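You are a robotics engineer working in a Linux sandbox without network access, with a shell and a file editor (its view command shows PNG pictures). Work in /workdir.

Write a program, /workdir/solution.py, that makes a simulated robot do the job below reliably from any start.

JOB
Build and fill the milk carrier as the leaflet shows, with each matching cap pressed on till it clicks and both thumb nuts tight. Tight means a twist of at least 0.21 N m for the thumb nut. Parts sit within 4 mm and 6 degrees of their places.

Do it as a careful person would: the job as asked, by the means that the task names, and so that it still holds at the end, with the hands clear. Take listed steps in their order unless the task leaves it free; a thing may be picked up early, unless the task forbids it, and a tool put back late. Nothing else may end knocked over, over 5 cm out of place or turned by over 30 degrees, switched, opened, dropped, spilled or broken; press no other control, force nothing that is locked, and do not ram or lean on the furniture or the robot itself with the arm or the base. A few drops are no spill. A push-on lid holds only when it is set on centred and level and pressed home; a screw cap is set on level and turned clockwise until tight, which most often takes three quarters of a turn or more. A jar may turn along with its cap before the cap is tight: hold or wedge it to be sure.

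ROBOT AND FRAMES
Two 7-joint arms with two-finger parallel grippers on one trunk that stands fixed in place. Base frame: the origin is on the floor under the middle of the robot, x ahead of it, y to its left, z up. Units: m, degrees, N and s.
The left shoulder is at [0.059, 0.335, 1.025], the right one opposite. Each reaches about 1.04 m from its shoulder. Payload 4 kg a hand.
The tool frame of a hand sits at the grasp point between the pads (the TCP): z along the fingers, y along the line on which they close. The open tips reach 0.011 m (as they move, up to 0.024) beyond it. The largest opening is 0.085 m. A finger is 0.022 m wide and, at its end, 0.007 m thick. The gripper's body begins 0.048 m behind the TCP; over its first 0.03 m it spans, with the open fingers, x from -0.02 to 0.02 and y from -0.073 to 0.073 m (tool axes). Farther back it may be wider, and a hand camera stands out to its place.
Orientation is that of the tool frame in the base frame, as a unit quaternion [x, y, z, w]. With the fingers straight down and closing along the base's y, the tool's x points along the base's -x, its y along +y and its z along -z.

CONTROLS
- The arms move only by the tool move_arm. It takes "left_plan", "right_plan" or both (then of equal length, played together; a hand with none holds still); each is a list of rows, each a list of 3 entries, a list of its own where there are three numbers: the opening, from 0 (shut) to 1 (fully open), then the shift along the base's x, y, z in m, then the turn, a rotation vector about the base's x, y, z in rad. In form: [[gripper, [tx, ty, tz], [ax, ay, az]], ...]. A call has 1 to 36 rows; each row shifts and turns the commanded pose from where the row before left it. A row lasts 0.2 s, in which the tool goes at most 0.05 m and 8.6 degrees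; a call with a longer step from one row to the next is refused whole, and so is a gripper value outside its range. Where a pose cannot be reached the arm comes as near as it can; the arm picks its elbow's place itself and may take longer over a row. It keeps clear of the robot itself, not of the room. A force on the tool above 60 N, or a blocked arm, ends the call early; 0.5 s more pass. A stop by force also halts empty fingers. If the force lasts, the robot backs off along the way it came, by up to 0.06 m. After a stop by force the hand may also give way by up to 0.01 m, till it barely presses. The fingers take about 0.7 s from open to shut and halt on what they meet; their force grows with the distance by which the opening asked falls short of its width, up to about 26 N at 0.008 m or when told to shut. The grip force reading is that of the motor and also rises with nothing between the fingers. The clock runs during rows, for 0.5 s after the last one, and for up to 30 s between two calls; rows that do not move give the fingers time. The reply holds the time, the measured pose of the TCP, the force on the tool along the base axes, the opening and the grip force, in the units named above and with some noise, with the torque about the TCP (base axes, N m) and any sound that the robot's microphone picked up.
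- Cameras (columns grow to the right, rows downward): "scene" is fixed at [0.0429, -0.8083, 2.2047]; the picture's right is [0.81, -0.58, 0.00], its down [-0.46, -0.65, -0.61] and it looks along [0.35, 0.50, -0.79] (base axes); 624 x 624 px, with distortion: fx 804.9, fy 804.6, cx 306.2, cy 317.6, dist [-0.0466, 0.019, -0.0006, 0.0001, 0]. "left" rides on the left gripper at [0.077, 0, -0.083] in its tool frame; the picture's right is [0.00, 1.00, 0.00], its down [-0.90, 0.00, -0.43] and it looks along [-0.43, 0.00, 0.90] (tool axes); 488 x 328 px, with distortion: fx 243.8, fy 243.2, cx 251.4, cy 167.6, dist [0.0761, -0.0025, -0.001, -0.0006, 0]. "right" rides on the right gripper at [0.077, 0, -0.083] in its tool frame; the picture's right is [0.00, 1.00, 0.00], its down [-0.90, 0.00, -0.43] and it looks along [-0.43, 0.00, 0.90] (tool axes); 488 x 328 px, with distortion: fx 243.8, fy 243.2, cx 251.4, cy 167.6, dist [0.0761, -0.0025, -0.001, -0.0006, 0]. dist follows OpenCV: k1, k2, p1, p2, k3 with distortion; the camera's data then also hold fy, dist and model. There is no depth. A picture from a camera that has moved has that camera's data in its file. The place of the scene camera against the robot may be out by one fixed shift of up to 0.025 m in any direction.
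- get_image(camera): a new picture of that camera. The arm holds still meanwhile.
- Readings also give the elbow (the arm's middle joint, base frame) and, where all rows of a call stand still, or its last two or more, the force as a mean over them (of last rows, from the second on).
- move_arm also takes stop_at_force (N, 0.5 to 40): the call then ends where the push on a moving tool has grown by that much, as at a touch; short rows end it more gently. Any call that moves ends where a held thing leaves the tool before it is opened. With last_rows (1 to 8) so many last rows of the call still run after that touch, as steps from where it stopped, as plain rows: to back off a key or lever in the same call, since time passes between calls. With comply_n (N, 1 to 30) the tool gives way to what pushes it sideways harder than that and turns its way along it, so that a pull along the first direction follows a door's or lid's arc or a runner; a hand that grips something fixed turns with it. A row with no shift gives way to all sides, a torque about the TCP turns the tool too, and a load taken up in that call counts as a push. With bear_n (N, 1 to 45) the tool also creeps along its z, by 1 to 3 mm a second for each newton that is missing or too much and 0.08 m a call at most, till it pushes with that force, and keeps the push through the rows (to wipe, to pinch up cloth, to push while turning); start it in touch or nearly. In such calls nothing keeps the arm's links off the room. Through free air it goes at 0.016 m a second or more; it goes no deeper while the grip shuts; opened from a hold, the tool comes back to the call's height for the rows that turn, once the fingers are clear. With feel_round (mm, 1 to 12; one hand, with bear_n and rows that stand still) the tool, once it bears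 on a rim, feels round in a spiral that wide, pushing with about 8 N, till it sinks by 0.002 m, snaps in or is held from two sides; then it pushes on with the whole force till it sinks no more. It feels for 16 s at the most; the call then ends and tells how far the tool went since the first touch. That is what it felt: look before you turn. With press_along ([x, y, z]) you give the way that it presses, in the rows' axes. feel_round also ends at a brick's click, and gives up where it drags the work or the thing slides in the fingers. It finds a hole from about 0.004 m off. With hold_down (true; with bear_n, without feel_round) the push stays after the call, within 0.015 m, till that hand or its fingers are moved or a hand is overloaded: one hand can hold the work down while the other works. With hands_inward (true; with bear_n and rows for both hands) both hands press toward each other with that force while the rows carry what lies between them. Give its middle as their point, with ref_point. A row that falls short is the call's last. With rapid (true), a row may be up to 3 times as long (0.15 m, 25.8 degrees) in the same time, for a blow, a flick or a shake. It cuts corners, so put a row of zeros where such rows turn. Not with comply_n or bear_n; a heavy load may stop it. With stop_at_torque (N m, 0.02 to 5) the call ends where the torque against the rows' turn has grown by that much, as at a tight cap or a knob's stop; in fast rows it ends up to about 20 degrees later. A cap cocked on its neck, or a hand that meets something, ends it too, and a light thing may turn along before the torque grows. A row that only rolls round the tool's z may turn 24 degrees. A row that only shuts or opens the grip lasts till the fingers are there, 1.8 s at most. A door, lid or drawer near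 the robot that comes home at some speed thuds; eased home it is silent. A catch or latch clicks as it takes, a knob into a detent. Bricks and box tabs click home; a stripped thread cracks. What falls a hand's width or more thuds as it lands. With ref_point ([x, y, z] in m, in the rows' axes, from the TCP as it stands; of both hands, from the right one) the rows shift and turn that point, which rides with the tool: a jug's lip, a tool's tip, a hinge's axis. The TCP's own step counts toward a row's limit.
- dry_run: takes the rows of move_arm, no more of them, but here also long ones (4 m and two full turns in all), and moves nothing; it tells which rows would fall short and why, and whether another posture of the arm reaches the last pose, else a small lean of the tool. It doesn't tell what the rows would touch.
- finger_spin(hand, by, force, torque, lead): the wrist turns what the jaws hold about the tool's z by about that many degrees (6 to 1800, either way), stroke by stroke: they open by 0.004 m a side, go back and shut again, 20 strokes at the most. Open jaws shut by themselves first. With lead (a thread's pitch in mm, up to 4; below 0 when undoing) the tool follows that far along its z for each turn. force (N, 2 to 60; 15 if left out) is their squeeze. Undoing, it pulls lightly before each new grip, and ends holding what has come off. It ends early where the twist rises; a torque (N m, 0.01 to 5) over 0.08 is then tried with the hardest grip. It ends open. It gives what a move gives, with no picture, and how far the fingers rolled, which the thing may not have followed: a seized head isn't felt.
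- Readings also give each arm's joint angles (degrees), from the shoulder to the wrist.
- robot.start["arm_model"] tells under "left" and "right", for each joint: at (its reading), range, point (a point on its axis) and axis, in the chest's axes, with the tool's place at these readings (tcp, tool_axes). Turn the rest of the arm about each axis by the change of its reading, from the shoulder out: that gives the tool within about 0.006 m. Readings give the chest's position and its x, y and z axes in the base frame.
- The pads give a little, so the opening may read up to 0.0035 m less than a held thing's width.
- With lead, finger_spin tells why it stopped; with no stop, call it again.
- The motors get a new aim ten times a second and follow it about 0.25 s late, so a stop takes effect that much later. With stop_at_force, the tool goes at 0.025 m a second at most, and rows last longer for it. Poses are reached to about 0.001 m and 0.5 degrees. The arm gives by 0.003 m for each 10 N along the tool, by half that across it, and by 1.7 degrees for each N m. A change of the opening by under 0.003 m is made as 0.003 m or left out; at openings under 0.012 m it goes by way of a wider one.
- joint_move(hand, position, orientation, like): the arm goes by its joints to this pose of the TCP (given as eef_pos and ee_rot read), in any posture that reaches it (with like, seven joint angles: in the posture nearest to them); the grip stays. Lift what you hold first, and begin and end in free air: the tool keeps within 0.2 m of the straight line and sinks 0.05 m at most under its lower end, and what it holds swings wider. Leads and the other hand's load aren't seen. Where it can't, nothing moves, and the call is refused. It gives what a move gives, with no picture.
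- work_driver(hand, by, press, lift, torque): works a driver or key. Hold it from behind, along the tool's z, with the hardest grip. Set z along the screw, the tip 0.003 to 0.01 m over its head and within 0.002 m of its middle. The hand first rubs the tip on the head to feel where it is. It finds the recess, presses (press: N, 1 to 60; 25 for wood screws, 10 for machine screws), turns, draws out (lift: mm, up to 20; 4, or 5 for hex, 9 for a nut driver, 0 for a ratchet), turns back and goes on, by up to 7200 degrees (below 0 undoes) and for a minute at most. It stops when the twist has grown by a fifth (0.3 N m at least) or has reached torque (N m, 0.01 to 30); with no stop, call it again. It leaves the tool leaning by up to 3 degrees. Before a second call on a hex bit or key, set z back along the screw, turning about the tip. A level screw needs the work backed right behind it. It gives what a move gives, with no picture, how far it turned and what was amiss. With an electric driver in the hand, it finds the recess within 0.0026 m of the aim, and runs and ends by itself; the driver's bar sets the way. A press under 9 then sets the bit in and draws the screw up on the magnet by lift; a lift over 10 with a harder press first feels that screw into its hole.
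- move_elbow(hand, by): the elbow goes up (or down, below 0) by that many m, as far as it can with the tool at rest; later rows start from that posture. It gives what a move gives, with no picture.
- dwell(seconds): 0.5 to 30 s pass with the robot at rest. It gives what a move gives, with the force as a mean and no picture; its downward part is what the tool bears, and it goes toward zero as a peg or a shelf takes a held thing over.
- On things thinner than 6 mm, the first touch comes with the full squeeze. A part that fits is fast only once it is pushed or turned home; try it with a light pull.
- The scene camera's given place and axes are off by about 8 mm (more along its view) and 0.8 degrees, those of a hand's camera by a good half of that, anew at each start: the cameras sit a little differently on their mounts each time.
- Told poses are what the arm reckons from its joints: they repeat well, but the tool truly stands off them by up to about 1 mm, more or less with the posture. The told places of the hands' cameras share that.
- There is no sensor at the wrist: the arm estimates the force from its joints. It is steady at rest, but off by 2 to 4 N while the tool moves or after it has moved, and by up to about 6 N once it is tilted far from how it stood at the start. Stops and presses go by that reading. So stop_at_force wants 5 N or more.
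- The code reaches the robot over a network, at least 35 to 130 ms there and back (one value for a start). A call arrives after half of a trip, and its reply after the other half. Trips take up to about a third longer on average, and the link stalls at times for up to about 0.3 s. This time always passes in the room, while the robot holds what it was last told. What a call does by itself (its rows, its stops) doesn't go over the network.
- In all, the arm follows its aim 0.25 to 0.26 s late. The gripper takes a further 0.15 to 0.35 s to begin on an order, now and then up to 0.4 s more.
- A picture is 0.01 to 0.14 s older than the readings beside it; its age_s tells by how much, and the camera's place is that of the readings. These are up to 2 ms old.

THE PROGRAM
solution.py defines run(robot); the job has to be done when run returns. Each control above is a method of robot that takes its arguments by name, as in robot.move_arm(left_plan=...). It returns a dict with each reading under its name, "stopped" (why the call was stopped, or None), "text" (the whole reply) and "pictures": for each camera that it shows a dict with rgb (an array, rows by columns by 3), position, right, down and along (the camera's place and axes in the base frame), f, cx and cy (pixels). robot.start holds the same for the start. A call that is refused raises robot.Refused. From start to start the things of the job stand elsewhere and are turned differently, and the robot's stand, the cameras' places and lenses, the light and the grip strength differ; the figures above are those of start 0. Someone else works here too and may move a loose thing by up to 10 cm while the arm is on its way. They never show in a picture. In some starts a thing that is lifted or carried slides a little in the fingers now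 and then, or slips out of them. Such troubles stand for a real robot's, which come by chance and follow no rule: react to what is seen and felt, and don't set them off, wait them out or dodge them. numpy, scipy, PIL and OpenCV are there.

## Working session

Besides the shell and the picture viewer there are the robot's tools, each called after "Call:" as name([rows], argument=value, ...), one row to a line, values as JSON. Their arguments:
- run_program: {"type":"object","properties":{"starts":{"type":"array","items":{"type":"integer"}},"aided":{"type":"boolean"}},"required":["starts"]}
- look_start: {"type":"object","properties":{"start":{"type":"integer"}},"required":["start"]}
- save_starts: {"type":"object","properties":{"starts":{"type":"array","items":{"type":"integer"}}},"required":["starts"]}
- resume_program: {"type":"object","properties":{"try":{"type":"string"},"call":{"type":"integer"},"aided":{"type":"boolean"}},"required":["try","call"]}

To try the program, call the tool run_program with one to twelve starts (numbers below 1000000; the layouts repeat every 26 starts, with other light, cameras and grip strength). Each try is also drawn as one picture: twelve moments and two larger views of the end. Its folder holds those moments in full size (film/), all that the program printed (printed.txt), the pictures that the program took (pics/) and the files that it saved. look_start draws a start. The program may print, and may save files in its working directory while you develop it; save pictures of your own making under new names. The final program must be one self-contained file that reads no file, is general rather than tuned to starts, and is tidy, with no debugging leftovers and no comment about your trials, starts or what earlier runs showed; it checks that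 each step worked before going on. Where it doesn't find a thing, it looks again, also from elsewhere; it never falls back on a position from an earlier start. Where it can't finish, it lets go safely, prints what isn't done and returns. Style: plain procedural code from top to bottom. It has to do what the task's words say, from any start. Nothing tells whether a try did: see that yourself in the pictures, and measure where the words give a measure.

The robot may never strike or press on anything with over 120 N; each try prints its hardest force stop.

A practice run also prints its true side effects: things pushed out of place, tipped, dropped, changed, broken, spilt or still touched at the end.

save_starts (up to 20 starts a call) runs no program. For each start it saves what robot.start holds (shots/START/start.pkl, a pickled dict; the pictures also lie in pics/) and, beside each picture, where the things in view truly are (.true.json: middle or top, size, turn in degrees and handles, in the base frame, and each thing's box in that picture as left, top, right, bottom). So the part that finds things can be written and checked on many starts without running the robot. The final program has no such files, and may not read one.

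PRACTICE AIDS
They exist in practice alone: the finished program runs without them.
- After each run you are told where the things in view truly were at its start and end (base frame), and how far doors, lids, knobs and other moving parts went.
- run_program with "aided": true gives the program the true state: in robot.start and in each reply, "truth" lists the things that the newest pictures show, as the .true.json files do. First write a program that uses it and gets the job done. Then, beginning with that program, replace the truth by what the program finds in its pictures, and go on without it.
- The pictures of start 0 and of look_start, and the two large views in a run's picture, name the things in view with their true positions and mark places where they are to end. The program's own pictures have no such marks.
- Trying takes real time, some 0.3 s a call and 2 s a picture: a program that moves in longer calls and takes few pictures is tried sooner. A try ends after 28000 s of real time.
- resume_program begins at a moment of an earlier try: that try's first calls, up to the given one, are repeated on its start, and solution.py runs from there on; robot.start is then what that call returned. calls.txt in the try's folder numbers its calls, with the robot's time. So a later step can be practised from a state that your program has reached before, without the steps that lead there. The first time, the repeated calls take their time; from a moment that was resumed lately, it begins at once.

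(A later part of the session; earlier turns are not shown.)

```bash
cd /workdir; cat src/b_models.py; cat src/c_vision.py
```

```text
# ---------------------------------------------------------------- the things

# Each colour is a range of log(red / green), log(green / blue) and log brightness, against the table's grey.
COLOURS = {"grey": (-0.07, 0.07, -0.09, 0.09, -1.0, 0.55), "white": (-0.13, 0.12, -0.2, 0.15, 0.08, 9),
           "wood": (0.1, 0.36, 0.2, 0.5, -0.9, 9), "brown": (0.18, 0.45, 0.05, 0.3, -1.2, 0.3),
           "red": (0.42, 9, -0.15, 0.42, -1.6, 9), "green": (-9, -0.2, 0.12, 9, -1.2, 9),
           "olive": (-0.3, -0.03, 0.1, 0.5, -1.3, 0.5), "blue": (-9, -0.22, -9, -0.1, -1.2, 9),
           "yellow": (-0.1, 0.42, 0.55, 9, -0.6, 9), "cream": (-0.15, 0.3, 0.25, 9, 0.35, 9),
           "dark": (-9, 9, -9, 9, -9, -0.35), "dull": (-0.1, 0.1, -0.12, 0.16, -1.2, 0.6)}


def colours(*names):
    return sum(2 ** list(COLOURS).index(name) for name in names)


def circle(radius, x=0.0, y=0.0, count=24):
    angles = np.arange(count) * 2 * np.pi / count
    return np.column_stack([x + radius * np.cos(angles), y + radius * np.sin(angles)])


def oblong(half_x, half_y, x=0.0, y=0.0, corner=0.0):
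    cut = [(half_x, half_y - corner), (half_x - corner, half_y)] if corner else [(half_x, half_y)]
    half = np.array(cut + [(-a, b) for a, b in cut[::-1]])
    return np.vstack([half, -half]) + [x, y]


def prism(outline, low, high, upright=False, ends=(0, 1), sides=True, spacing=0.004, shortest=0.0):
    """Points on the edges of a prism over a counter-clockwise outline; an upright one lies in the x-z plane.

    Each row holds the point, the edge's direction, the normals of its two faces and their widths.
    """
    outline = np.column_stack([outline, np.zeros(len(outline))])
    steps = np.roll(outline, -1, 0) - outline
    lengths, up = np.linalg.norm(steps, axis=1), np.array([0, 0, 1.0])
    normals = np.cross(unit(steps), up)
    lines = []
    for i, start in enumerate(outline):
        if lengths[i] > shortest:
            lines += [(start + up * (low, high)[end], steps[i], up * (2 * end - 1), normals[i],
                       np.ptp(outline @ normals[i]), high - low) for end in ends]
        if sides:
            lines.append((start + up * low, up * (high - low), normals[i - 1], normals[i], lengths[i - 1], lengths[i]))
    rows = []
    for start, step, first, second, *widths in lines:
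        count = max(1, int(np.linalg.norm(step) / spacing))
        rows += [[*(start + step * (k + 0.5) / count), *unit(step), *first, *second, *widths] for k in range(count)]
    rows = np.array(rows)
    if upright:
        rows[:, :12] = (rows[:, :12].reshape(-1, 4, 3)[:, :, [0, 2, 1]] * [1, -1, 1]).reshape(-1, 12)
    return rows


def ring(radius, height, count=12):
    return prism(circle(radius, count=count), height - 0.005, height, ends=(1,), sides=False)


def probes(*groups):
    """Points with the colours expected there, from (colours, points in plan, height).

    Colours below zero are ones that must not be there. Each group counts alike. The first point is the key one.
    On round things, x points to the camera.
    """
    return np.array([[x, y, z, tint, 1 / len(plan) / len(groups)] for tint, plan, z in groups for x, y in plan])


def kind(boxes, edges, samples=None, height=TABLE, symmetry=0):
    """`height` is that of its frame on the table, `symmetry` the turn after which it looks the same, 0 for round things."""
    edges = np.vstack(edges)
    return {"boxes": np.array(boxes), "edges": edges, "probes": samples, "height": height, "symmetry": symmetry,
            "radius": np.linalg.norm(edges[:, :2], axis=1).max()}


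def cross_edges(places, y0, y1, z, count):
    """Short edges across a board at these places on each side of its middle, closely sampled so that they weigh against its long ones."""
    return np.array([[s * x, y, z, 0, 1, 0, 0, 0, 1, 0, 0, -1, 1, 1]
                     for x in places for s in (-1, 1) for y in np.linspace(y0 + 0.0015, y1 - 0.0015, count)])


def board(length, thickness, height, slots=(), top=()):
    """A plain board, with slots given as (left, right, mouth, end) and with the places of the short edges across its top."""
    edges = [prism(oblong(length / 2, thickness / 2), 0, height), cross_edges([length / 2, *top], -thickness / 2, thickness / 2, height, 9)]
    for left, right, mouth, end in slots:
        slot = prism(oblong((right - left) / 2, abs(end - mouth) / 2, (left + right) / 2, (mouth + end) / 2)[::-1], -thickness / 2, thickness / 2, True, sides=False, spacing=0.002)
        edges[0] = edges[0][(np.abs(edges[0][:, 2] - mouth) > 1e-4) | (edges[0][:, 0] < left) | (edges[0][:, 0] > right)]
        edges.append(slot[np.abs(slot[:, 2] - mouth) > 0.003])
    return kind([box(-length / 2, length / 2, -thickness / 2, thickness / 2, 0, height)], edges, symmetry=np.pi)


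def end_board():
    boxes = [box(-0.083, 0.083, -0.005, 0.005, 0, 0.079), box(-0.0242, 0.0242, -0.005, 0.005, 0.079, 0.16)]
    half = [(0.083, 0), (0.083, 0.079), (0.0242, 0.166)]
    edges = [prism(half + [(-x, z) for x, z in half[::-1]], -0.005, 0.005, True)]
    edges[0] = edges[0][(edges[0][:, 2] < 0.162) | (np.abs(edges[0][:, 0]) > 0.011)]
    for s in (-1, 1):
        boxes += [beam([s * 0.0623, 0, 0.065], [s * 0.0038, 0, 0.152], [0, 0.005, 0, 0.025]),
                  box(s * 0.01, s * 0.0242, -0.005, 0.005, 0.16, 0.166), box(s * 0.0285, s * 0.0515, -0.005, 0.005, -0.012, 0),
                  box(s * 0.0075, s * 0.063, 0.005, 0.011, 0, 0.071), box(s * 0.075, s * 0.083, 0.005, 0.011, 0, 0.071)]
        edges.append(prism(oblong(0.0277, 0.003, s * 0.0353, 0.008), 0, 0.071, ends=(1,), sides=False, shortest=0.01))
    edges += [cross_edges([x], -0.005, 0.005, z, 7) for x, z in ((0.01, 0.1603), (0.0101, 0.1633), (0.0242, 0.165), (0.083, 0.0783))]
    edges += [cross_edges([0.0831], -0.005, 0.011, 0.0005, 9), cross_edges([0.008, 0.063, 0.0757, 0.0815], 0.006, 0.011, 0.071, 4)]
    return kind(boxes, edges, height=TABLE + 0.012, symmetry=2 * np.pi)


def bore(radius, low, high, count=8):
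    """The rims of a round hole, as far as they can be seen from its two ends."""
    return prism(circle(radius, count=count)[::-1], low, high, sides=False)


def disc(radius, tint, boxes, edges):
    return kind(boxes, edges, probes((tint, circle(0.65 * radius, count=8), 0.016), (colours("dull"), circle(radius + 0.016, count=12), 0.007)))


def patch(places, heights):
    return [(x, 0, z) for x in places for z in heights]


def pad_strips():
    """The light strips on the sides of the shut pads, with x toward the wrist and z toward the camera."""
    edges = np.vstack([prism(oblong(0.017, 0.0025, -0.0037, s * 0.00323), 0, 0.011, ends=(1,), sides=False, spacing=0.0015) for s in (-1, 1)])
    edges[:, 9:] = 0, 0, -1, 1, 1
    return kind([box(-0.024, 0.01, -0.005, 0.005, 0, 0.001)], [edges], symmetry=np.pi)


GREY, WHITE, WOOD, BLUE, PAINT = colours("grey"), colours("white"), colours("wood"), colours("blue"), colours("red", "green")
MORTISES = [(x, y) for x in (-0.04, 0.04) for y in (-0.091, 0.091)]
ROD, ROD_TOP = 0.108, 0.193
SHEET, PADS = frame(tilt=(0, 30 * DEG)), frame(tilt=(0, 90 * DEG))
KINDS = {
    "floor": kind([box(-0.088, 0.088, -0.124, 0.124, -0.016, 0)]
                  + [box(-0.003, 0.003, y - 0.003, y + 0.003, 0, ROD_TOP) for y in (-ROD, ROD)],
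                  [prism(oblong(0.088, 0.124, corner=0.01), -0.016, 0, ends=(1,), sides=False, shortest=0.02, spacing=0.005)]
                  + [prism(oblong(0.0125, 0.0056, *at)[::-1], -0.016, 0, ends=(1,), sides=False) for at in MORTISES],
                  probes((WOOD, np.vstack([[0, 0], oblong(0.078, 0.114, corner=0.05), oblong(0.078, 0.114)]), 0),
                         (-WOOD, oblong(0.1, 0.136, corner=0.05), -0.008), (colours("dark"), MORTISES, 0)),
                  TABLE + 0.016, np.pi),
    "rack": kind([box(-0.1, 0.1, -0.089, 0.182, 0, 0.02)],
                 [prism(oblong(0.1, 0.1355, y=0.0465), 0, 0.02, ends=(1,), sides=False, spacing=0.006)],
                 probes((colours("wood", "brown"), [(0, 0)] + [(x, y) for x in (-0.02, 0.02) for y in (0.11, 0.158)], 0.06),
                        (colours("olive"), [(x, y) for x in (0, -0.07, 0.07) for y in (0.036, 0.07)], 0.07),
                        (WOOD, [(x, y) for x in (-0.092, 0.092) for y in (-0.08, -0.04, 0.02, 0.06)], 0.02),
                        (GREY, [(x, y) for x in (-0.118, 0.118) for y in (-0.07, 0, 0.06)] + [(-0.06, -0.1), (0.06, -0.1)], 0.01)),
                 symmetry=2 * np.pi),
    "table": kind([box(-0.4, 0.8, 0, 0.2, 0, 1.0), box(0, 0.8, -1.2, 0, -0.05, -0.001)],
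                  [prism([(0, 0), (0, -0.8), (0.001, -0.001), (0.5, 0)], -0.001, 0, ends=(1,), sides=False, spacing=0.012)],
                  probes((GREY, [(0.025, -0.025), (0.15, -0.025), (0.3, -0.025), (0.45, -0.025)], 0),
                         (GREY, [(0.015, -0.1 * k) for k in range(1, 9)], 0),
                         (-GREY, [(0.1 * k, 0.012) for k in range(5)], 0),
                         (-GREY, [(-0.015, -0.1 * k) for k in range(1, 9)], 0)), symmetry=2 * np.pi),
    "leaflet": kind([SHEET @ box(0, 0.004, -0.21, 0.21, 0, 0.3)],
                    [prism([(0, 0.21), (0, -0.21), (0.001, -0.21), (0.001, 0.21)], 0, 0.001, ends=(1,), sides=False, shortest=0.1, spacing=0.008)],
                    probes((WHITE, [(0.007, 0.05 * k) for k in (0, -4, -3, -2, -1, 1, 2, 3, 4)], 0.012),
                           (GREY, [(-0.012, 0.05 * k) for k in range(-4, 5)], 0),
                           (WHITE, [(0.03, -0.203), (0.03, 0.203)], 0.052), (GREY, [(0.02, -0.225), (0.02, 0.225)], 0.035)),
                    symmetry=2 * np.pi),
    "pads": pad_strips(),
    "end board": end_board(),
    "long divider": board(0.171, 0.012, 0.06, [(x - 0.0035, x + 0.0035, 0.06, 0.03) for x in (-0.018, 0.018)], (0.013, 0.023)),
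    "side board": board(0.171, 0.008, 0.07),
    "short divider": board(0.128, 0.006, 0.06, [(-0.0065, 0.0065, 0, 0.03)]),
    "block": kind([box(-0.026, 0.026, -0.0115, 0.0115, 0, 0.098), box(-0.006, 0.006, -0.006, 0.006, 0.098, 0.104)],
                  [prism(circle(0.004, count=16) + np.repeat(oblong(0.0228, 0.0087), 4, 0), 0.001, 0.099, ends=()),
                   prism(oblong(0.0267, 0.0126, corner=0.003), 0.001, 0.099, sides=False, spacing=0.002, shortest=0.01), ring(0.0085, 0.104, 20)],
                  probes((BLUE, np.vstack([[0, 0], oblong(0.02, 0.007)]), 0.04), (BLUE, oblong(0.02, 0.007), 0.099), (WHITE, [(0, 0)], 0.104),
                         (-BLUE, oblong(0.036, 0.022, corner=0.015), 0.11)), symmetry=np.pi),
    "bottle": kind(cylinder(0.027, 0, 0.1) + cylinder(0.022, 0.1, 0.116) + cylinder(0.0165, 0.116, 0.14),
                   [ring(0.0166, 0.1396, 36), prism(circle(0.0271), 0.043, 0.084, spacing=0.006), prism(circle(0.0268), 0.001, 0.04, ends=(0,), sides=False)],
                   probes((PAINT, [(0.026, 0), (0.023, -0.013), (0.023, 0.013)], 0.052), (PAINT, [(0.026, 0), (0.017, -0.019), (0.017, 0.019)], 0.075),
                          (-PAINT, [(0.027, 0)], 0.015), (-PAINT, [(0.025, 0), (0, -0.034), (0, 0.034)], 0.1),
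                          (WHITE | GREY, circle(0.012, count=6), 0.14), (WHITE, circle(0.012, count=6), 0.14))),
    "cap": disc(0.02, PAINT, cylinder(0.02, 0, 0.016), [prism(circle(0.02), 0, 0.016), bore(0.0175, 0, 0.014, 24)[::2]]),
    "nut": disc(0.014, colours("yellow", "cream"), cylinder(0.014, 0.006, 0.016) + cylinder(0.007, 0, 0.006),
                [prism(circle(0.014), 0.006, 0.016), prism(circle(0.007, count=16), 0, 0.006, ends=(0,)), bore(0.0035, 0, 0.016)]),
    "bar": kind([box(-0.12, 0.12, -0.0085, 0.0085, 0, 0.016)],
                [prism(oblong(0.12, 0.0085), 0, 0.016)] + [bore(0.004, 0, 0.016) + np.eye(14)[0] * x for x in (-ROD, ROD)],
                probes((colours("brown"), [(0.023 * k, 0) for k in (0, -5, -4, -3, -2, -1, 1, 2, 3, 4, 5)], 0.014),
                       (colours("dull"), [(x, y) for x in (-0.09, 0, 0.09) for y in (-0.022, 0.022)], 0.008),
                       (colours("dull"), [(-0.132, 0), (0.132, 0)], 0.008)), symmetry=np.pi),
}
# For each part, colours (below zero: ones that must not show) and the points inside it that have them from every side.
DYES = {"end board": [(-GREY, patch((-0.06, 0, 0.06), (0.01, 0.04, 0.08)) + patch((0,), (0.115, 0.15)))],
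        "long divider": [(-GREY, patch((-0.08, -0.04, 0, 0.04, 0.08), (0.006, 0.054)))],
        "side board": [(colours("olive"), patch((-0.08, -0.04, 0, 0.04, 0.08), (0.006, 0.064)))],
        "short divider": [(-GREY, patch((-0.058, -0.02, 0.02, 0.058), (0.005, 0.055)))],
        "bar": [(-GREY, patch(np.linspace(-0.115, 0.115, 9), (0.008,)))],
        "block": [(BLUE, patch((-0.02, 0.02), (0.008, 0.035, 0.065, 0.092)))],
        "bottle": [(PAINT, [(x, y, z) for x, y in circle(0.018, count=8) for z in (0.055, 0.072)])],
        "cap": [(PAINT, [(x, y, z) for x, y in circle(0.016, count=8) for z in (0.003, 0.013)])],
        "nut": [(colours("yellow", "cream"), [(x, y, z) for x, y in circle(0.0115, count=8) for z in (0.008, 0.014)])]}
# The boards in the rack: name, kind and the place of each one's foot.
RACK = [("short divider 1", "short divider", -0.068, 0.005), ("short divider 2", "short divider", -0.036, 0.005),
        ("long divider", "long divider", 0.0, 0.005), ("side board 1", "side board", 0.036, 0.005),
        ("side board 2", "side board", 0.07, 0.005), ("end board 1", "end board", 0.11, 0.018), ("end board 2", "end board", 0.158, 0.018)]
PLAIN = ("long divider", "side board", "short divider", "bar")
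LOOSE = {"block": 2, "bottle": 4, "bar": 1, "cap": 4, "nut": 2}


def add_thing(name, of_kind, where, on=None):
    THINGS[name] = {"kind": of_kind, "at": where, "on": on}


def named(of_kind):
    return sorted(name for name, thing in THINGS.items() if thing["kind"] == of_kind)


def members(name):
    """A thing and the parts that it carries, as the rack and the floor do."""
    return [name] + [part for part, thing in THINGS.items() if thing["on"] == name]


def set_frame(name, where):
    shift = where @ np.linalg.inv(THINGS[name]["at"])
    for part in members(name):
        THINGS[part]["at"] = shift @ THINGS[part]["at"]


def model_of(name):
    return KINDS[THINGS[name]["kind"]]


def boxes_of(names):
    return np.concatenate([NOTHING] + [THINGS[name]["at"] @ model_of(name)["boxes"] for name in names])



def boxes_but(*names):
    return boxes_of([name for name in THINGS if name not in names])

# ---------------------------------------------------------------- seeing

def make_view(camera, picture):
    view = {"camera": camera, "image": picture["rgb"].astype(np.float32), "told": np.eye(4), "hand": NOTHING,
            "lens": (picture["f"], picture["fy"], picture["cx"], picture["cy"], *picture["dist"])}
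    view["told"][:3] = np.column_stack([picture[key] for key in ("right", "down", "along", "position")])
    if camera in SIDES:
        view["tool"] = tool(camera)
        view["tool"][:3, :3] = view["told"][:3, :3] @ CAMERA_AXES.T
        view["told"][:3, 3] = placed(view["tool"], CAMERA_AT)
< truncated lines 239-314 >
...ts, is_round):
    """For a thing at each of the spots (x, y, z, yaw): in how many views each sample has its colour, and in how many it shows."""
    wanted = samples[:, 3].round().astype(int)
    hits, shown = np.zeros((2, len(spots), len(samples)))
    for view, cover in zip(views, covers):
        away = view["told"][:2, 3] - spots[:, :2]
        turn = np.exp(1j * (np.arctan2(away[:, 1:], away[:, :1]) if is_round else spots[:, 3:])) * (samples[:, 0] + 1j * samples[:, 1])
        points = spots[:, None, :3] + np.stack([turn.real, turn.imag, 0 * turn.real + samples[:, 2]], -1)
        pixels, inside = project(view, points)
        u, v = np.where(inside[..., None], pixels + 0.5, 0).astype(int).transpose(2, 0, 1)
        inside &= cover[v, u] < points[..., 2] + 0.001
        hits += inside & ((colour_map(view)[v, u] & np.abs(wanted) > 0) == (wanted > 0))
        shown += inside
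    return hits, shown


def candidates(of_kind, views, middle, radius, step=0.005, yaws=None):
    """Frames within the radius at which the colours fit this kind of thing, best first, with their scores."""
    model, covers = KINDS[of_kind], [cover_map(view, movables()) for view in views]
    samples, is_round = model["probes"], not model["symmetry"]
    if yaws is None:
        yaws = np.arange(0, model["symmetry"] or 0.1, min(1.5 * step / model["radius"], 20 * DEG))
    grid = np.mgrid[-radius:radius:step, -radius:radius:step].reshape(2, -1).T
    grid = grid[np.linalg.norm(grid, axis=1) < radius] + middle[:2]
    grid = np.column_stack([grid, np.full(len(grid), model["height"]), np.full(len(grid), yaws[len(yaws) // 2])])
    hits, shown = probe(views, covers, samples[:1], grid, is_round)
    grid = grid[(hits[:, 0] > 0.3 * shown[:, 0]) | (of_kind == "table")]
    spots, scores = [], []
    for yaw in yaws:
        spots.append(np.column_stack([grid[:, :3], np.full(len(grid), yaw)]))
        hits, shown = probe(views, covers, samples, spots[-1], is_round)
        scores.append(((hits + 0.1) / (shown + 0.2)) @ samples[:, 4])
    spots, scores = np.vstack(spots), np.concatenate(scores)
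    while len(spots) and scores.max() > 0.55:
        best = np.argmax(scores)
        yield frame(*spots[best]), scores[best]
        keep = np.linalg.norm((spots - spots[best])[:, :2], axis=1) > 0.025
        spots, scores = spots[keep], scores[keep]


def trace(view, name, span):
    """The points on a thing's edges that the view shows, their pixels and normals, and the contrast along each normal."""
    edges, where, eye = model_of(name)["edges"], THINGS[name]["at"], eye_of(view)
    points = placed(where, edges[:, :3])
    along, first, second = (edges[:, 3:12].reshape(-1, 3, 3) @ where[:3, :3].T).transpose(1, 0, 2)
    sight = eye[:3, 3] - points
    distance = np.linalg.norm(sight, axis=1)
    widths = np.column_stack([(first * sight).sum(1), (second * sight).sum(1)]) * edges[:, 12:] * view["lens"][0] / distance[:, None] ** 2
    outline = widths[:, 0] * widths[:, 1] < 0
    crease = (widths.min(1) > 2) & ((first * second).sum(1) < 0.87)
    pixels, inside = project(view, points)
    tangent = project(view, points + 0.001 * along)[0] - pixels
    keep = np.flatnonzero(inside & (outline | crease) & (np.linalg.norm(tangent, axis=1) > 0.3e-3 * view["lens"][0] / distance))
    if len(keep):
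        keep = keep[~hidden(eye[:3, 3], points[keep], np.concatenate([boxes_of(movables([name])), view["hand"]]))]
    if len(keep):
        keep = keep[~hidden(eye[:3, 3], points[keep], boxes_of([name]), 0.006)]
    if not len(keep):
        return None
    pixels, tangent = pixels[keep], unit(tangent[keep])
    normal = tangent[:, ::-1] * [-1, 1]
    half = int(4 * (np.clip(1.5 * span * view["lens"][0] / distance[keep].min(), 0, 45) + 4))
    line = pixels[:, None] + normal[:, None] * (np.arange(-half - 3, half + 4) / 4)[:, None]
    profile = sum(cv2.remap(view["image"], *(line + k * tangent[:, None]).astype(np.float32).transpose(2, 0, 1), cv2.INTER_CUBIC,
                            borderMode=cv2.BORDER_REPLICATE) for k in (-1, 0, 1)) / 3
    contrast = np.linalg.norm(profile[:, 6:] - profile[:, :-6], axis=2)
    level = cv2.blur(profile.mean(2), (25, 1))[:, 3:-3]
    return {"view": view, "points": edges[keep, :3], "pixels": pixels, "normal": normal, "contrast": contrast / (level + 30)}


def trace_all(views, name, span):
    """The traces of a thing and of the boards that it carries, with their points in its own frame."""
    traces = []
    for view, part in itertools.product(views, members(name)):
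        seen = trace(view, part, span) if part == name or THINGS[part]["kind"] not in LOOSE else None
        if seen:
            traces.append(dict(seen, points=placed(np.linalg.inv(THINGS[name]["at"]) @ THINGS[part]["at"], seen["points"])))
    return traces


def shifts(seen, where, eye=None):
    """How far along their normals the traced points lie, in pixels, with the thing at another frame."""
    return ((project(seen["view"], placed(where, seen["points"]), eye)[0] - seen["pixels"]) * seen["normal"]).sum(1)


def peaks(seen, near, width):
    """The place of the best edge within `width` pixels of `near` on each normal, and its weight."""
    contrast = seen["contrast"]
    half, rows = contrast.shape[1] // 2, np.arange(len(contrast))
    away = (np.arange(-half + 1, half) / 4 - near[:, None]) / width
    top = (contrast[:, 1:-1] >= contrast[:, 2:]) & (contrast[:, 1:-1] > contrast[:, :-2]) & (np.abs(away) < 1)
    merit = top * contrast[:, 1:-1] * (1 - 0.7 * away ** 2)
    index = np.argmax(merit, axis=1) + 1
    before, peak, after = contrast[rows, index - 1], contrast[rows, index], contrast[rows, index + 1]
    place = (index - half + 0.5 * (before - after) / np.minimum(before - 2 * peak + after, -1e-9)) / 4
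    weight = (merit.max(1) > 0) * np.clip((peak - 0.04) / 0.15, 0, 1)
    return np.where(weight > 0, place, near), weight


def edge_strength(view, pixels, normals):
    """How well pixels lie on edges that run across these normals: near 1 on clear edges and 0 off them."""
    if "tensor" not in view:
        image = cv2.GaussianBlur(cv2.resize(view["image"], None, fx=3, fy=3, interpolation=cv2.INTER_CUBIC), (0, 0), 2)
        dy, dx = np.gradient(image, 1 / 3, axis=(0, 1))
        tensor = np.dstack([(dx * dx).sum(2), 2 * (dx * dy).sum(2), (dy * dy).sum(2)])
        usual = cv2.GaussianBlur(tensor[..., 0] + tensor[..., 2], (0, 0), 8) + (0.02 * (image.mean(2) + 30)) ** 2
        view["tensor"] = tensor / (2.5 * usual[..., None])
    u, v = np.moveaxis((3 * pixels + 1.5).astype(int), -1, 0)
    return np.minimum((view["tensor"][v, u] * (normals[..., [0, 0, 1]] * normals[..., [0, 1, 1]])).sum(-1), 1.2)


def edge_match(view, frames, points, normals, weights):
    """For each frame, the weighted mean edge strength at a thing's points."""
    pixels, inside = project(view, points @ frames[:, :3, :3].transpose(0, 2, 1) + frames[:, None, :3, 3])
    return (inside * edge_strength(view, pixels * inside[..., None], normals)) @ weights / np.maximum(inside @ weights, 0.7 * weights.sum())


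def on_table(name):
    """The ways in which a thing can move on the table, each scaled to move its edges by about one unit."""
    model, axes = model_of(name), THINGS[name]["at"][:3, :3]
    ways = np.kron(np.diag([1, 1 / model["radius"]]), axes)
    return ways[[0, 1, 5] if model["symmetry"] or abs(axes[2, 2]) < 0.95 else [0, 1]]


def align(name, views, span, ways=None, stiffness=None):
    """Move a thing's model onto its edges in the views, by up to `span` in each of the ways.

    Returns the share of its edge points that lie on edges and the uncertainty of each way.
    """
    ways = on_table(name) if ways is None else ways
    stiffness = np.full(len(ways), 0.3 / span) if stiffness is None else stiffness
    start, total = THINGS[name]["at"], np.zeros(len(ways))
    for coarse in (True, False):
        traces = trace_all(views, name, span if coarse else 0.001)
        if not traces:
            return 0.0, np.full(len(ways), span)
        slopes = [np.column_stack([shifts(seen, moved(start, (total + 1e-4 * way) @ ways)) for way in np.eye(len(ways))]) / 1e-4 for seen in traces]
        slope, step = np.vstack(slopes), np.zeros(len(ways))
        if coarse:
            count = min(len(ways), 3)
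            steps = int(np.clip(span * np.percentile(np.abs(slope[:, :count]).max(1), 80), 2, 11 if count == 3 else 30))
            grid = np.array(list(itertools.product(np.linspace(-span, span, 2 * steps + 1), repeat=count)), np.float32)
            merit = np.zeros(len(grid))
            for seen, part in zip(traces, slopes):
                few = slice(None, None, 1 + len(slope) // 500)
                contrast = np.tanh(seen["contrast"][few] / 0.25)
                index = np.clip(4 * grid @ part[few, :count].T.astype(np.float32) + contrast.shape[1] / 2, 0, contrast.shape[1] - 1)
                merit += contrast[np.arange(len(contrast)), index.astype(int)].sum(1)
            step[:count] = grid[np.argmax(merit * (1 - 0.03 * (grid ** 2).sum(1) / span ** 2))]
        for width in (2.5, 2.0) if coarse else (1.5, 1.5):
            place, weight = np.hstack([peaks(seen, part @ step, width) for seen, part in zip(traces, slopes)])
            for _ in range(4):
                trust = weight / (1 + ((place - slope @ step) / (0.3 * width)) ** 2)
                normal = slope.T @ (slope * trust[:, None]) + np.diag(stiffness ** 2)
                step = np.linalg.solve(normal, slope.T @ (trust * place) - stiffness ** 2 * total)
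        total = total + step
        set_frame(name, moved(start, total @ ways))
    share = np.mean((weight > 0.3) * (np.abs(place - slope @ step) < 0.8)) * min(1, len(place) / 12)
    return share, 0.5 * np.sqrt(np.diag(np.linalg.inv(normal)))


def search(of_kind, count, views, middle, radius, span=0.006, least=1.15, **grid):
    """The frames of up to `count` new things of a kind within the radius, whose colours and edges both fit."""
    tried = []
    for where, score in itertools.islice(candidates(of_kind, views, middle, radius, **grid), 2 * count + 4):
        add_thing("trial", of_kind, where)
        share = align("trial", views, span)[0]
        tried.append((score + share, THINGS.pop("trial")["at"]))
    taken, found = boxes_of(movables() if of_kind in LOOSE else []), []
    for merit, where in sorted(tried, key=lambda trial: -trial[0]):
        boxes = where @ KINDS[of_kind]["boxes"]
        if merit > least and len(found) < count and gaps(boxes[None], taken)[0] > -0.006:
            found.append(where)
            taken = np.concatenate([taken, boxes])
    return found


def search_edges(name, views, radius, turn, heights):
    """Look for a known thing around its last place by its edges alone, at these heights. Returns whether it was found."""
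    start, model, tried = THINGS[name]["at"], model_of(name), []
    grid = np.mgrid[-radius:radius:0.002, -radius:radius:0.002].reshape(2, -1).T
    grid = np.array([frame(x, y) for x, y in grid if np.hypot(x, y) < radius])
    for height in heights:
        level = frame(*start[:2, 3], height, yaw_of(start))
        set_frame(name, level)
        traces = trace_all(views, name, 0.001)
        few = slice(None, None, 1 + sum(len(seen["points"]) for seen in traces) // 240)
        for yaw in np.arange(-turn, turn, 0.003 / model["radius"]) if model["symmetry"] else [0]:
            frames = grid @ level @ frame(yaw=yaw)
            weights = [np.ones(len(seen["points"][few])) for seen in traces]
            merit = sum(edge_match(seen["view"], frames, seen["points"][few], seen["normal"][few], weight) * weight.sum()
                        for seen, weight in zip(traces, weights)) / (sum(map(len, weights)) + 20)
            tried.append((np.max(merit), frames[np.argmax(merit)]))
    best, most = start, 0.5
    twins = boxes_of([each for each in THINGS if each != name and model_of(each) is model])
    for _, where in sorted(tried, key=lambda trial: -trial[0])[:8]:
        set_frame(name, where)
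        share = align(name, views, 0.003)[0]
        if share > most and gaps(boxes_of([name])[None], twins)[0] > -0.002:
            best, most = THINGS[name]["at"], share
    set_frame(name, best)
    return best is not start


def paint_of(name, views):
    """Whether a bottle's label or a cap is red or green; None if the views don't show it."""
    spot = np.array([[*THINGS[name]["at"][:3, 3], 0]])
    samples = model_of(name)["probes"]
    samples = samples[samples[:, 3] == PAINT]
    covers = [cover_map(view, movables([name])) for view in views]
    red, green = (probe(views, covers, samples * [1, 1, 1, colours(paint) / PAINT, 1], spot, True)[0].sum() for paint in ("red", "green"))
    return "red" if red > 2 * green + 1 else "green" if green > 2 * red + 1 else None


def trace_pads(view, span):
    """The trace of the shut pads, at the depth at which they fit the view best."""
    options = []
    for depth in (0, -span / 2.5, span / 2.5):
        add_thing("pads", "pads", view["tool"] @ PADS @ frame(z=depth))
        options.append((align("pads", [view], span, np.eye(6)[:2])[0], trace(view, "pads", 0.001)))
    del THINGS["pads"]
    return max(options, key=lambda option: option[0])[1]


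def calibrate(views):
    """Fit the mounts of the hands' cameras to the edges of the floor and of the shut pads."""
    blends = []
    for side in SIDES:
        own = [view for view in views if view["camera"] == side]
        blends += [dict(view, image=np.mean([each["image"] for each in own], axis=0), hand=NOTHING) for view in own[:1]]
    for floor_span, pad_span in ((0.016, None), (0.002, 0.012), (0.002, 0.002), (0.001, 0.001)):
        floor, found = THINGS["floor"]["at"], []
        for view in views:
            if align("floor", [view], floor_span)[0] > 0.4:
                found.append((None, trace(view, "floor", 0.001)))
            THINGS["floor"]["at"] = floor
        found += [(view["tool"] @ PADS, trace_pads(view, pad_span)) for view in blends if pad_span]
        found = [(where, seen, *peaks(seen, np.zeros(len(seen["points"])), 1.5)) for where, seen in found if seen]

        def misfit(values):
            at, mount = moved(floor, values[12:] @ on_table("floor")), dict(zip(SIDES, values[:12].reshape(2, 6)))
            errors = [(shifts(seen, at if where is None else where, moved(seen["view"]["told"], mount[seen["view"]["camera"]])) - place) * weight
                      for where, seen, place, weight in found]
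            return np.concatenate(errors + [values * ([100, 100, 100, 50, 50, 50] * 2 + [10] * 3)])

        values = np.concatenate([HANDS[side]["mount"] for side in SIDES] + [np.zeros(3)])
        values = least_squares(misfit, values, loss="soft_l1", f_scale=0.3, x_scale=1e-3, max_nfev=25).x
        THINGS["floor"]["at"] = moved(floor, values[12:] @ on_table("floor"))
        for side, mount in zip(SIDES, values[:12].reshape(2, 6)):
            HANDS[side]["mount"] = mount
```

```bash
cd /workdir; sed -n 1,92p src/c_vision.py; cat src/c_wvision2.py
```

```text
# ---------------------------------------------------------------- seeing

def make_view(camera, picture):
    view = {"camera": camera, "image": picture["rgb"].astype(np.float32), "told": np.eye(4), "hand": NOTHING,
            "lens": (picture["f"], picture["fy"], picture["cx"], picture["cy"], *picture["dist"])}
    view["told"][:3] = np.column_stack([picture[key] for key in ("right", "down", "along", "position")])
    if camera in SIDES:
        view["tool"] = tool(camera)
        view["tool"][:3, :3] = view["told"][:3, :3] @ CAMERA_AXES.T
        view["told"][:3, 3] = placed(view["tool"], CAMERA_AT)
        view["hand"] = view["tool"] @ hand_boxes(float(np.clip(reading(camera, "opening"), 0, WIDEST)))[6:]
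    return view


def snap(camera):
    view = make_view(camera, STATE["robot"].get_image(camera=camera)["pictures"][camera])
    if camera in SIDES and HANDS[camera]["holds"]:
        THINGS[HANDS[camera]["holds"]]["at"] = view["tool"] @ HANDS[camera]["grip"]
    return view


def moved(where, twist):
    """The frame shifted and turned in its own axes."""
    step = np.eye(4)
    step[:3, :3], step[:3, 3] = cv2.Rodrigues(np.array(twist[3:], float))[0], twist[:3]
    return where @ step


def eye_of(view):
    return moved(view["told"], HANDS[view["camera"]]["mount"]) if view["camera"] in SIDES else view["told"]


def project(view, points, eye=None):
    """The pixels of points, and whether they lie in the picture."""
    eye = eye_of(view) if eye is None else eye
    local = (points - eye[:3, 3]) @ eye[:3, :3]
    fx, fy, cx, cy, k1, k2, p1, p2, k3 = view["lens"]
    x, y = local[..., 0] / np.maximum(local[..., 2], 0.005), local[..., 1] / np.maximum(local[..., 2], 0.005)
    r = np.minimum(x * x + y * y, 3.0)
    scale = 1 + r * (k1 + r * (k2 + r * k3))
    u = fx * (x * scale + 2 * p1 * x * y + p2 * (r + 2 * x * x)) + cx
    v = fy * (y * scale + 2 * p2 * x * y + p1 * (r + 2 * y * y)) + cy
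    (rows, columns), rim = view["image"].shape[:2], view.get("rim", 3)
    return np.stack([u, v], -1), (local[..., 2] > 0.02) & (u > rim) & (u < columns - 1 - rim) & (v > rim) & (v < rows - 1 - rim)


def tints(view):
    logs = np.log(cv2.GaussianBlur(view["image"], (0, 0), 0.8) + 4)
    return np.dstack([logs[..., 0] - logs[..., 1], logs[..., 1] - logs[..., 2], logs[..., 1]])


def table_grey(views):
    """The most common nearly neutral tint of middling brightness."""
    samples = np.vstack([tints(view)[::3, ::3].reshape(-1, 3) for view in views])
    samples = samples[(np.abs(samples - [0.02, 0.06, 4.65]) < [0.16, 0.16, 0.55]).all(1)]
    grey = np.median(samples, axis=0)
    for width in (0.08, 0.05, 0.04):
        grey = np.median(samples[(np.abs(samples - grey)[:, :2] < width).all(1)], axis=0)
    return grey


def colour_map(view):
    """For each pixel, one bit for each colour that it may have."""
    if "colours" not in view:
        tint = tints(view) - STATE.get(view["camera"] + " grey", table_grey([view]))
        view["colours"] = sum(2 ** bit * (cv2.inRange(tint, np.array(span[::2], float), np.array(span[1::2], float)) > 0)
                              for bit, span in enumerate(COLOURS.values()))
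    return view["colours"]


def cover_map(view, names):
    """For each pixel, the height of the tallest known thing or finger that it shows."""
    cover = np.zeros(view["image"].shape[:2], np.float32)
    boxes = np.concatenate([boxes_of(names), view["hand"]])
    corners = (boxes[:, None, :3] @ np.array(list(itertools.product((-1, 1), (-1, 1), (-1, 1), (1,))))[..., None])[..., 0]
    pixels, tops = np.clip(project(view, corners)[0], -2000, 2000), corners[..., 2].max(1)
    for i in np.argsort(tops):
        cv2.fillConvexPoly(cover, cv2.convexHull(pixels[i].round().astype(np.int32)), float(tops[i]))
    return cv2.dilate(cover, np.ones((5, 5), np.uint8))


def movables(but=()):
    return [name for name in THINGS if name not in ("table", "leaflet", *but)]


def probe(views, covers, samples, spots, is_round):
    """For a thing at each of the spots (x, y, z, yaw): in how many views each sample has its colour, and in how many it shows."""
    wanted = samples[:, 3].round().astype(int)
    hits, shown = np.zeros((2, len(spots), len(samples)))
    for view, cover in zip(views, covers):
        away = view["told"][:2, 3] - spots[:, :2]


# ---------------------------------------------------------------- finding a thing however it lies

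def rays_of(view, pixels):
    fx, fy, cx, cy, *lens = view["lens"]
    flat = cv2.undistortPoints(np.reshape(pixels, (-1, 1, 2)).astype(float), np.array([[fx, 0, cx], [0, fy, cy], [0, 0, 1]]), np.array(lens))
    return unit(np.dstack([flat, np.ones((len(flat), 1))]) @ eye_of(view)[:3, :3].T).reshape(*np.shape(pixels)[:-1], 3)


def with_depths(view, boxes):
    """The view with each pixel's distance to the nearest of these boxes or of the fingers."""
    eye, rays = eye_of(view)[:3, 3], rays_of(view, np.indices(view["image"].shape[1::-1]).T[::2, ::2])
    depths = np.full(rays.shape[:2], 9.0)
    for inverse in np.linalg.inv(np.concatenate([boxes, view["hand"]])):
        start, step = placed(inverse, eye), rays @ inverse[:3, :3].T + 1e-12
        near, far = ((-np.sign(step) - start) / step).max(2), ((np.sign(step) - start) / step).min(2)
        depths = np.where((0 < near) & (near < far), np.minimum(depths, near), depths)
    return dict(view, depths=cv2.erode(depths, np.ones((2, 2))))


def in_sight(view, points):
    """The pixels of points, and whether they lie in the picture with nothing known in front of them."""
    pixels, inside = project(view, points)
    pixels = np.where(inside[..., None], pixels, 0)
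    u, v = np.moveaxis((pixels / 2).astype(int), -1, 0)
    return pixels, inside & (np.linalg.norm(points - eye_of(view)[:3, 3], axis=-1) < view["depths"][v, u] + 0.005)


def on_edges(view, points, along):
    """How well points lie on edges of the picture that run along their directions, and whether they are in sight."""
    pixels, seen = in_sight(view, points)
    tangent = unit(project(view, points + 0.001 * along)[0] - pixels)
    return edge_strength(view, pixels, tangent[..., ::-1] * [-1, 1]), seen


def has_colour(view, points, tint):
    pixels, seen = in_sight(view, points)
    u, v = np.moveaxis((pixels + 0.5).astype(int), -1, 0)
    return seen & ((colour_map(view)[v, u] & abs(tint) > 0) == (tint > 0)), seen


def lines_in(view):
    """The rays to the two ends of each straight edge in a picture, other than those of the fingers."""
    large = cv2.resize(view["image"], None, fx=2, fy=2, interpolation=cv2.INTER_CUBIC)
    found = [cv2.createLineSegmentDetector().detect(np.clip(16 * np.sqrt(np.abs(large[..., k])), 0, 255).astype(np.uint8))[0] for k in (0, 2)]
    ends = np.concatenate([np.zeros((0, 2, 2))] + [lines.reshape(-1, 2, 2) for lines in found if lines is not None]) / 2 - 0.25
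    u, v = (ends.mean(1) / 2).astype(int).T
    return rays_of(view, ends[(np.linalg.norm(ends[:, 0] - ends[:, 1], axis=1) > 10) & (view["depths"][v, u] > 0.135)])


def spans(rays, sights):
    """Whether each sight runs between the two rays that go with it."""
    return (sights[..., None, :] * rays).sum(-1).min(-1) > (rays[..., 0, :] * rays[..., 1, :]).sum(-1)


def stray_edges(views, middle, radius, known):
    """The straight edges in space that several views show around a place and that lie on nothing known, best first.

    Any two lines from two views may make an edge; the best edges use up the lines that show them.
    """
    lines = [lines_in(view) for view in views]
    rays, eyes = np.concatenate(lines), np.repeat([eye_of(view)[:3, 3] for view in views], list(map(len, lines)), axis=0)
    planes, pairs, ends = unit(np.cross(rays[:, 0], rays[:, 1])), [], []
    for i in range(len(rays)):
        reaches = (planes * (eyes - eyes[i])).sum(1)[:, None] / (planes @ rays[i].T + 1e-12)
        edges = eyes[i] + reaches[..., None] * rays[i]
        good = (np.abs(planes @ planes[i]) < 0.985) & (reaches.min(1) > 0.05) & spans(rays, unit(edges.mean(1) - eyes))
        good &= (np.linalg.norm(edges - middle, axis=2).max(1) < radius + 0.1) & (edges[..., 2].min(1) > TABLE - 0.004)
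        pairs += [(i, j) for j in np.flatnonzero(good)]
        ends.extend(edges[good])
    pairs, ends = np.reshape(pairs, (-1, 2)).astype(int), np.reshape(ends, (-1, 2, 3))
    steps = ends[:, 1:] - ends[:, :1]
    points = ends[:, :1] + np.linspace(0.05, 0.95, 9)[:, None] * steps
    looks = (on_edges(view, points, unit(steps)) for view in views)
    merit = (sum(((match - 0.3) * seen).mean(1) for match, seen in looks) - 0.8) * np.linalg.norm(steps[:, 0], axis=1) ** 0.5
    order, kept = np.argsort(-merit)[:np.sum(merit > 0)], []
    while len(order) and len(kept) < 40:
        sights = unit(ends[order[0]] - eyes[:, None])
        in_plane = np.abs(rays @ unit(np.cross(sights[:, 0], sights[:, 1]))[..., None]).max((1, 2)) < 0.005
        used = in_plane & spans(sights, unit(rays.sum(1)))
        if np.median(clear_of(points[order[0]], known)) > 0.003:
            kept.append(ends[order[0]])
        order = order[1:][~used[pairs[order[1:]]].any(1)]
    return kept


def frames_on_edges(model, edges):
    """Frames that put a thing's edge on one of these, and a face next to it through another one."""
    rows, found = model["edges"], [NOTHING]
    own = np.tile(np.eye(4), (4, len(rows), 1, 1))
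    for k, (sign, face) in enumerate(itertools.product((-1, 1), (6, 9))):
        along, normal = sign * rows[:, 3:6], rows[:, face:face + 3]
        own[k, :, :3] = np.stack([along, np.cross(normal, along), normal, rows[:, :3]], -1)
    own = own.reshape(-1, 4, 4)
    for first, second in itertools.permutations(edges, 2):
        along, between_them = unit(first[1] - first[0]), second - first.mean(0)
        normal = np.cross(along, between_them)
        normal = normal[np.argmax(np.linalg.norm(normal, axis=1))]
        if np.linalg.norm(normal) > 0.012 and np.abs(between_them @ unit(normal)).max() < 0.004:
            for normal in (unit(normal), -unit(normal)):
                pair = np.eye(4)
                pair[:3] = np.column_stack([along, np.cross(normal, along), normal, first.mean(0)])
                ends = own[:, :3] @ np.linalg.inv(pair) @ np.vstack([np.vstack([first, second]).T, np.ones(4)])
                fits = ((ends > rows[:, :3].min(0)[:, None] - 0.003) & (ends < rows[:, :3].max(0)[:, None] + 0.003)).all((1, 2))
                found.append(pair @ np.linalg.inv(own[fits]) if normal[2] > -0.3 else NOTHING)
    return np.concatenate(found)


def dyes_of(name):
    return [(colours(THINGS[name]["paint"]) if tint == PAINT else tint, np.array(points)) for tint, points in DYES[THINGS[name]["kind"]]]


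def coloured_points(name, views, middle, radius, step):
    """The points around a place, outside all known things, that have a thing's colour in the views."""
    points = np.mgrid[-radius:radius:step, -radius:radius:step, 0.006:0.2:step].reshape(3, -1).T + [*middle[:2], TABLE]
    hits, shown = np.sum([has_colour(view, points, dyes_of(name)[0][0]) for view in views], axis=0)
    points = points[(hits > 1) & (hits > 0.6 * shown)]
    return points[clear_of(points, boxes_but(name)) > 0.001]


def frames_on_colour(name, points):
    """Frames, turned at random, that put the heart of a thing's coloured part at some of the points."""
    frames = np.tile(np.eye(4), (30000 if len(points) else 0, 1, 1))
    if len(points):
        frames[:, :3, :3] = Rotation.from_quat(DICE.normal(size=(len(frames), 4))).as_matrix()
        frames[:, :3, 3] = DICE.choice(points, len(frames)) - frames[:, :3, :3] @ dyes_of(name)[0][1].mean(0)
    return frames


def likeness(name, views, frames, count):
    """For each frame, by how much the edges and colours that the views show of the thing outweigh those that are missing."""
    rows = model_of(name)["edges"]
    rows = rows[np.linspace(0, len(rows) - 1, min(count, len(rows))).astype(int)]
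    axes, merit = frames[:, :3, :3].transpose(0, 2, 1), np.zeros(len(frames))
    points, along, first, second = (rows[:, k:k + 3] @ axes for k in (0, 3, 6, 9))
    points += frames[:, None, :3, 3]
    for view in views:
        sight = eye_of(view)[:3, 3] - points
        first_shows, second_shows = (first * sight).sum(2) > 0, (second * sight).sum(2) > 0
        shows = np.where((rows[:, 6:9] * rows[:, 9:12]).sum(1) < 0.87, first_shows | second_shows, first_shows ^ second_shows)
        match, seen = on_edges(view, points, along)
        merit += ((match - 0.25) * (shows & seen)).mean(1)
        for tint, dyed in dyes_of(name):
            hits, seen = has_colour(view, dyed @ axes + frames[:, None, :3, 3], tint)
            merit += 0.3 * (hits - 0.8 * seen).mean(1)
    return merit / len(views)


def unrest(name, frames):
    """By how much a thing at each frame would hang in the air, or else be inside another one without having fallen into its place."""
    boxes = frames[:, None] @ model_of(name)["boxes"]
    steps = np.linalg.inv(THINGS[name]["at"]) @ frames
    fallen = (np.linalg.norm(steps[:, :2, 3], axis=1) < 0.005) & (steps[:, 2, 2] > 0.99)
    inside = np.minimum(gaps(boxes, boxes_but(name, "rack", "floor")), gaps(boxes, boxes_of(["rack", "floor"])) + 0.015)
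    return np.maximum(gaps(boxes, boxes_but(name)), -inside * ~fallen)


def likeliest(name, views, frames):
    """The likeliest frame for a thing, bred from these by keeping the best ones, flipping them and stirring them."""
    points = model_of(name)["edges"][:, :3]
    heart, size = frame(*dyes_of(name)[0][1].mean(0)), np.ptp(points, axis=0).max() / 2
    flips = np.array([frame(), frame(tilt=(np.pi, 0)), frame(tilt=(0, np.pi)), frame(yaw=np.pi), frame(tilt=(np.pi / 2, 0))])
    for spread in (0.004, 0.003, 0.002, 0.0015, 0.001, 0.001, 0.0007, 0.0005, 0):
        merit = np.concatenate([likeness(name, views, some, 50 if len(frames) > 5000 else 250) for some in np.array_split(frames, 1 + len(frames) // 1000)])
        best = np.argsort(-merit)[:1500]
        frames, merit = frames[best], merit[best] - 12 * np.maximum(unrest(name, frames[best]) - 0.002 - spread, 0)
        if not spread:
            return frames[np.argmax(merit)], merit.max()
        order = np.argsort(-merit)
        cells = np.round(((frames[order] @ heart)[:, :3] * [size * bool(model_of(name)["symmetry"]), 0, size, 1]).reshape(-1, 12) / 0.004)
        frames = frames[order[np.sort(np.unique(cells, axis=0, return_index=True)[1])][:int(20 + 30000 * spread)]]
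        stirs = np.tile(np.eye(4), (len(frames), 24, 1, 1))
        stirs[..., :3, :3] = Rotation.from_rotvec(DICE.normal(size=(len(frames) * 24, 3)) * spread / size).as_matrix().reshape(-1, 24, 3, 3)
        stirs[..., :3, 3] = DICE.normal(size=(len(frames), 24, 3)) * spread / 2
        stirs[:, :len(flips)] = flips
        frames = (frames[:, None] @ heart @ stirs @ np.linalg.inv(heart)).reshape(-1, 4, 4)


def settle(name, views):
    """Fit a thing to its edges every way, and lay it level where it very nearly is."""
    model = model_of(name)
    size = np.ptp(model["edges"][:, :3], axis=0).max() / 2
    align(name, views, 0.001, np.diag([1, 1, 1, 1 / size, 1 / size, 1 / size])[:6 if model["symmetry"] else 5])
    where, heart = THINGS[name]["at"], frame(*dyes_of(name)[0][1].mean(0))
    up = where[2, :3] * (np.abs(where[2, :3]) > 0.04 + 0.002 / size)
    THINGS[name]["at"] = where @ heart @ moved(np.eye(4), [0, 0, 0, *np.cross(unit(up), where[2, :3])]) @ np.linalg.inv(heart)
    height = lowest_of(boxes_of([name])) - TABLE
    if height < 0.003:
        THINGS[name]["at"] = frame(z=-height) @ THINGS[name]["at"]
    align(name, views, 0.001)


def examine(name, views, middle, radius):
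    """Look for a part around a place, however it lies. Returns whether the views show it."""
    known = boxes_but(name)
    views = [with_depths(view, known) for view in views]
    frames = np.array([frame(z=-depth) @ THINGS[name]["at"] for depth in np.arange(0, 0.2, 0.002)])
    if model_of(name)["symmetry"]:
        frames = np.concatenate([frames, frames_on_edges(model_of(name), stray_edges(views, middle, radius, known))])
    if THINGS[name]["kind"] in ("block", "bottle", "cap", "nut"):
        frames = np.concatenate([frames, frames_on_colour(name, coloured_points(name, views, middle, radius, 0.005))])
    where, merit = likeliest(name, views, frames)
    if merit > 0.1:
        THINGS[name].update(at=where, on=None)
        settle(name, views)
    return merit > 0.1
```

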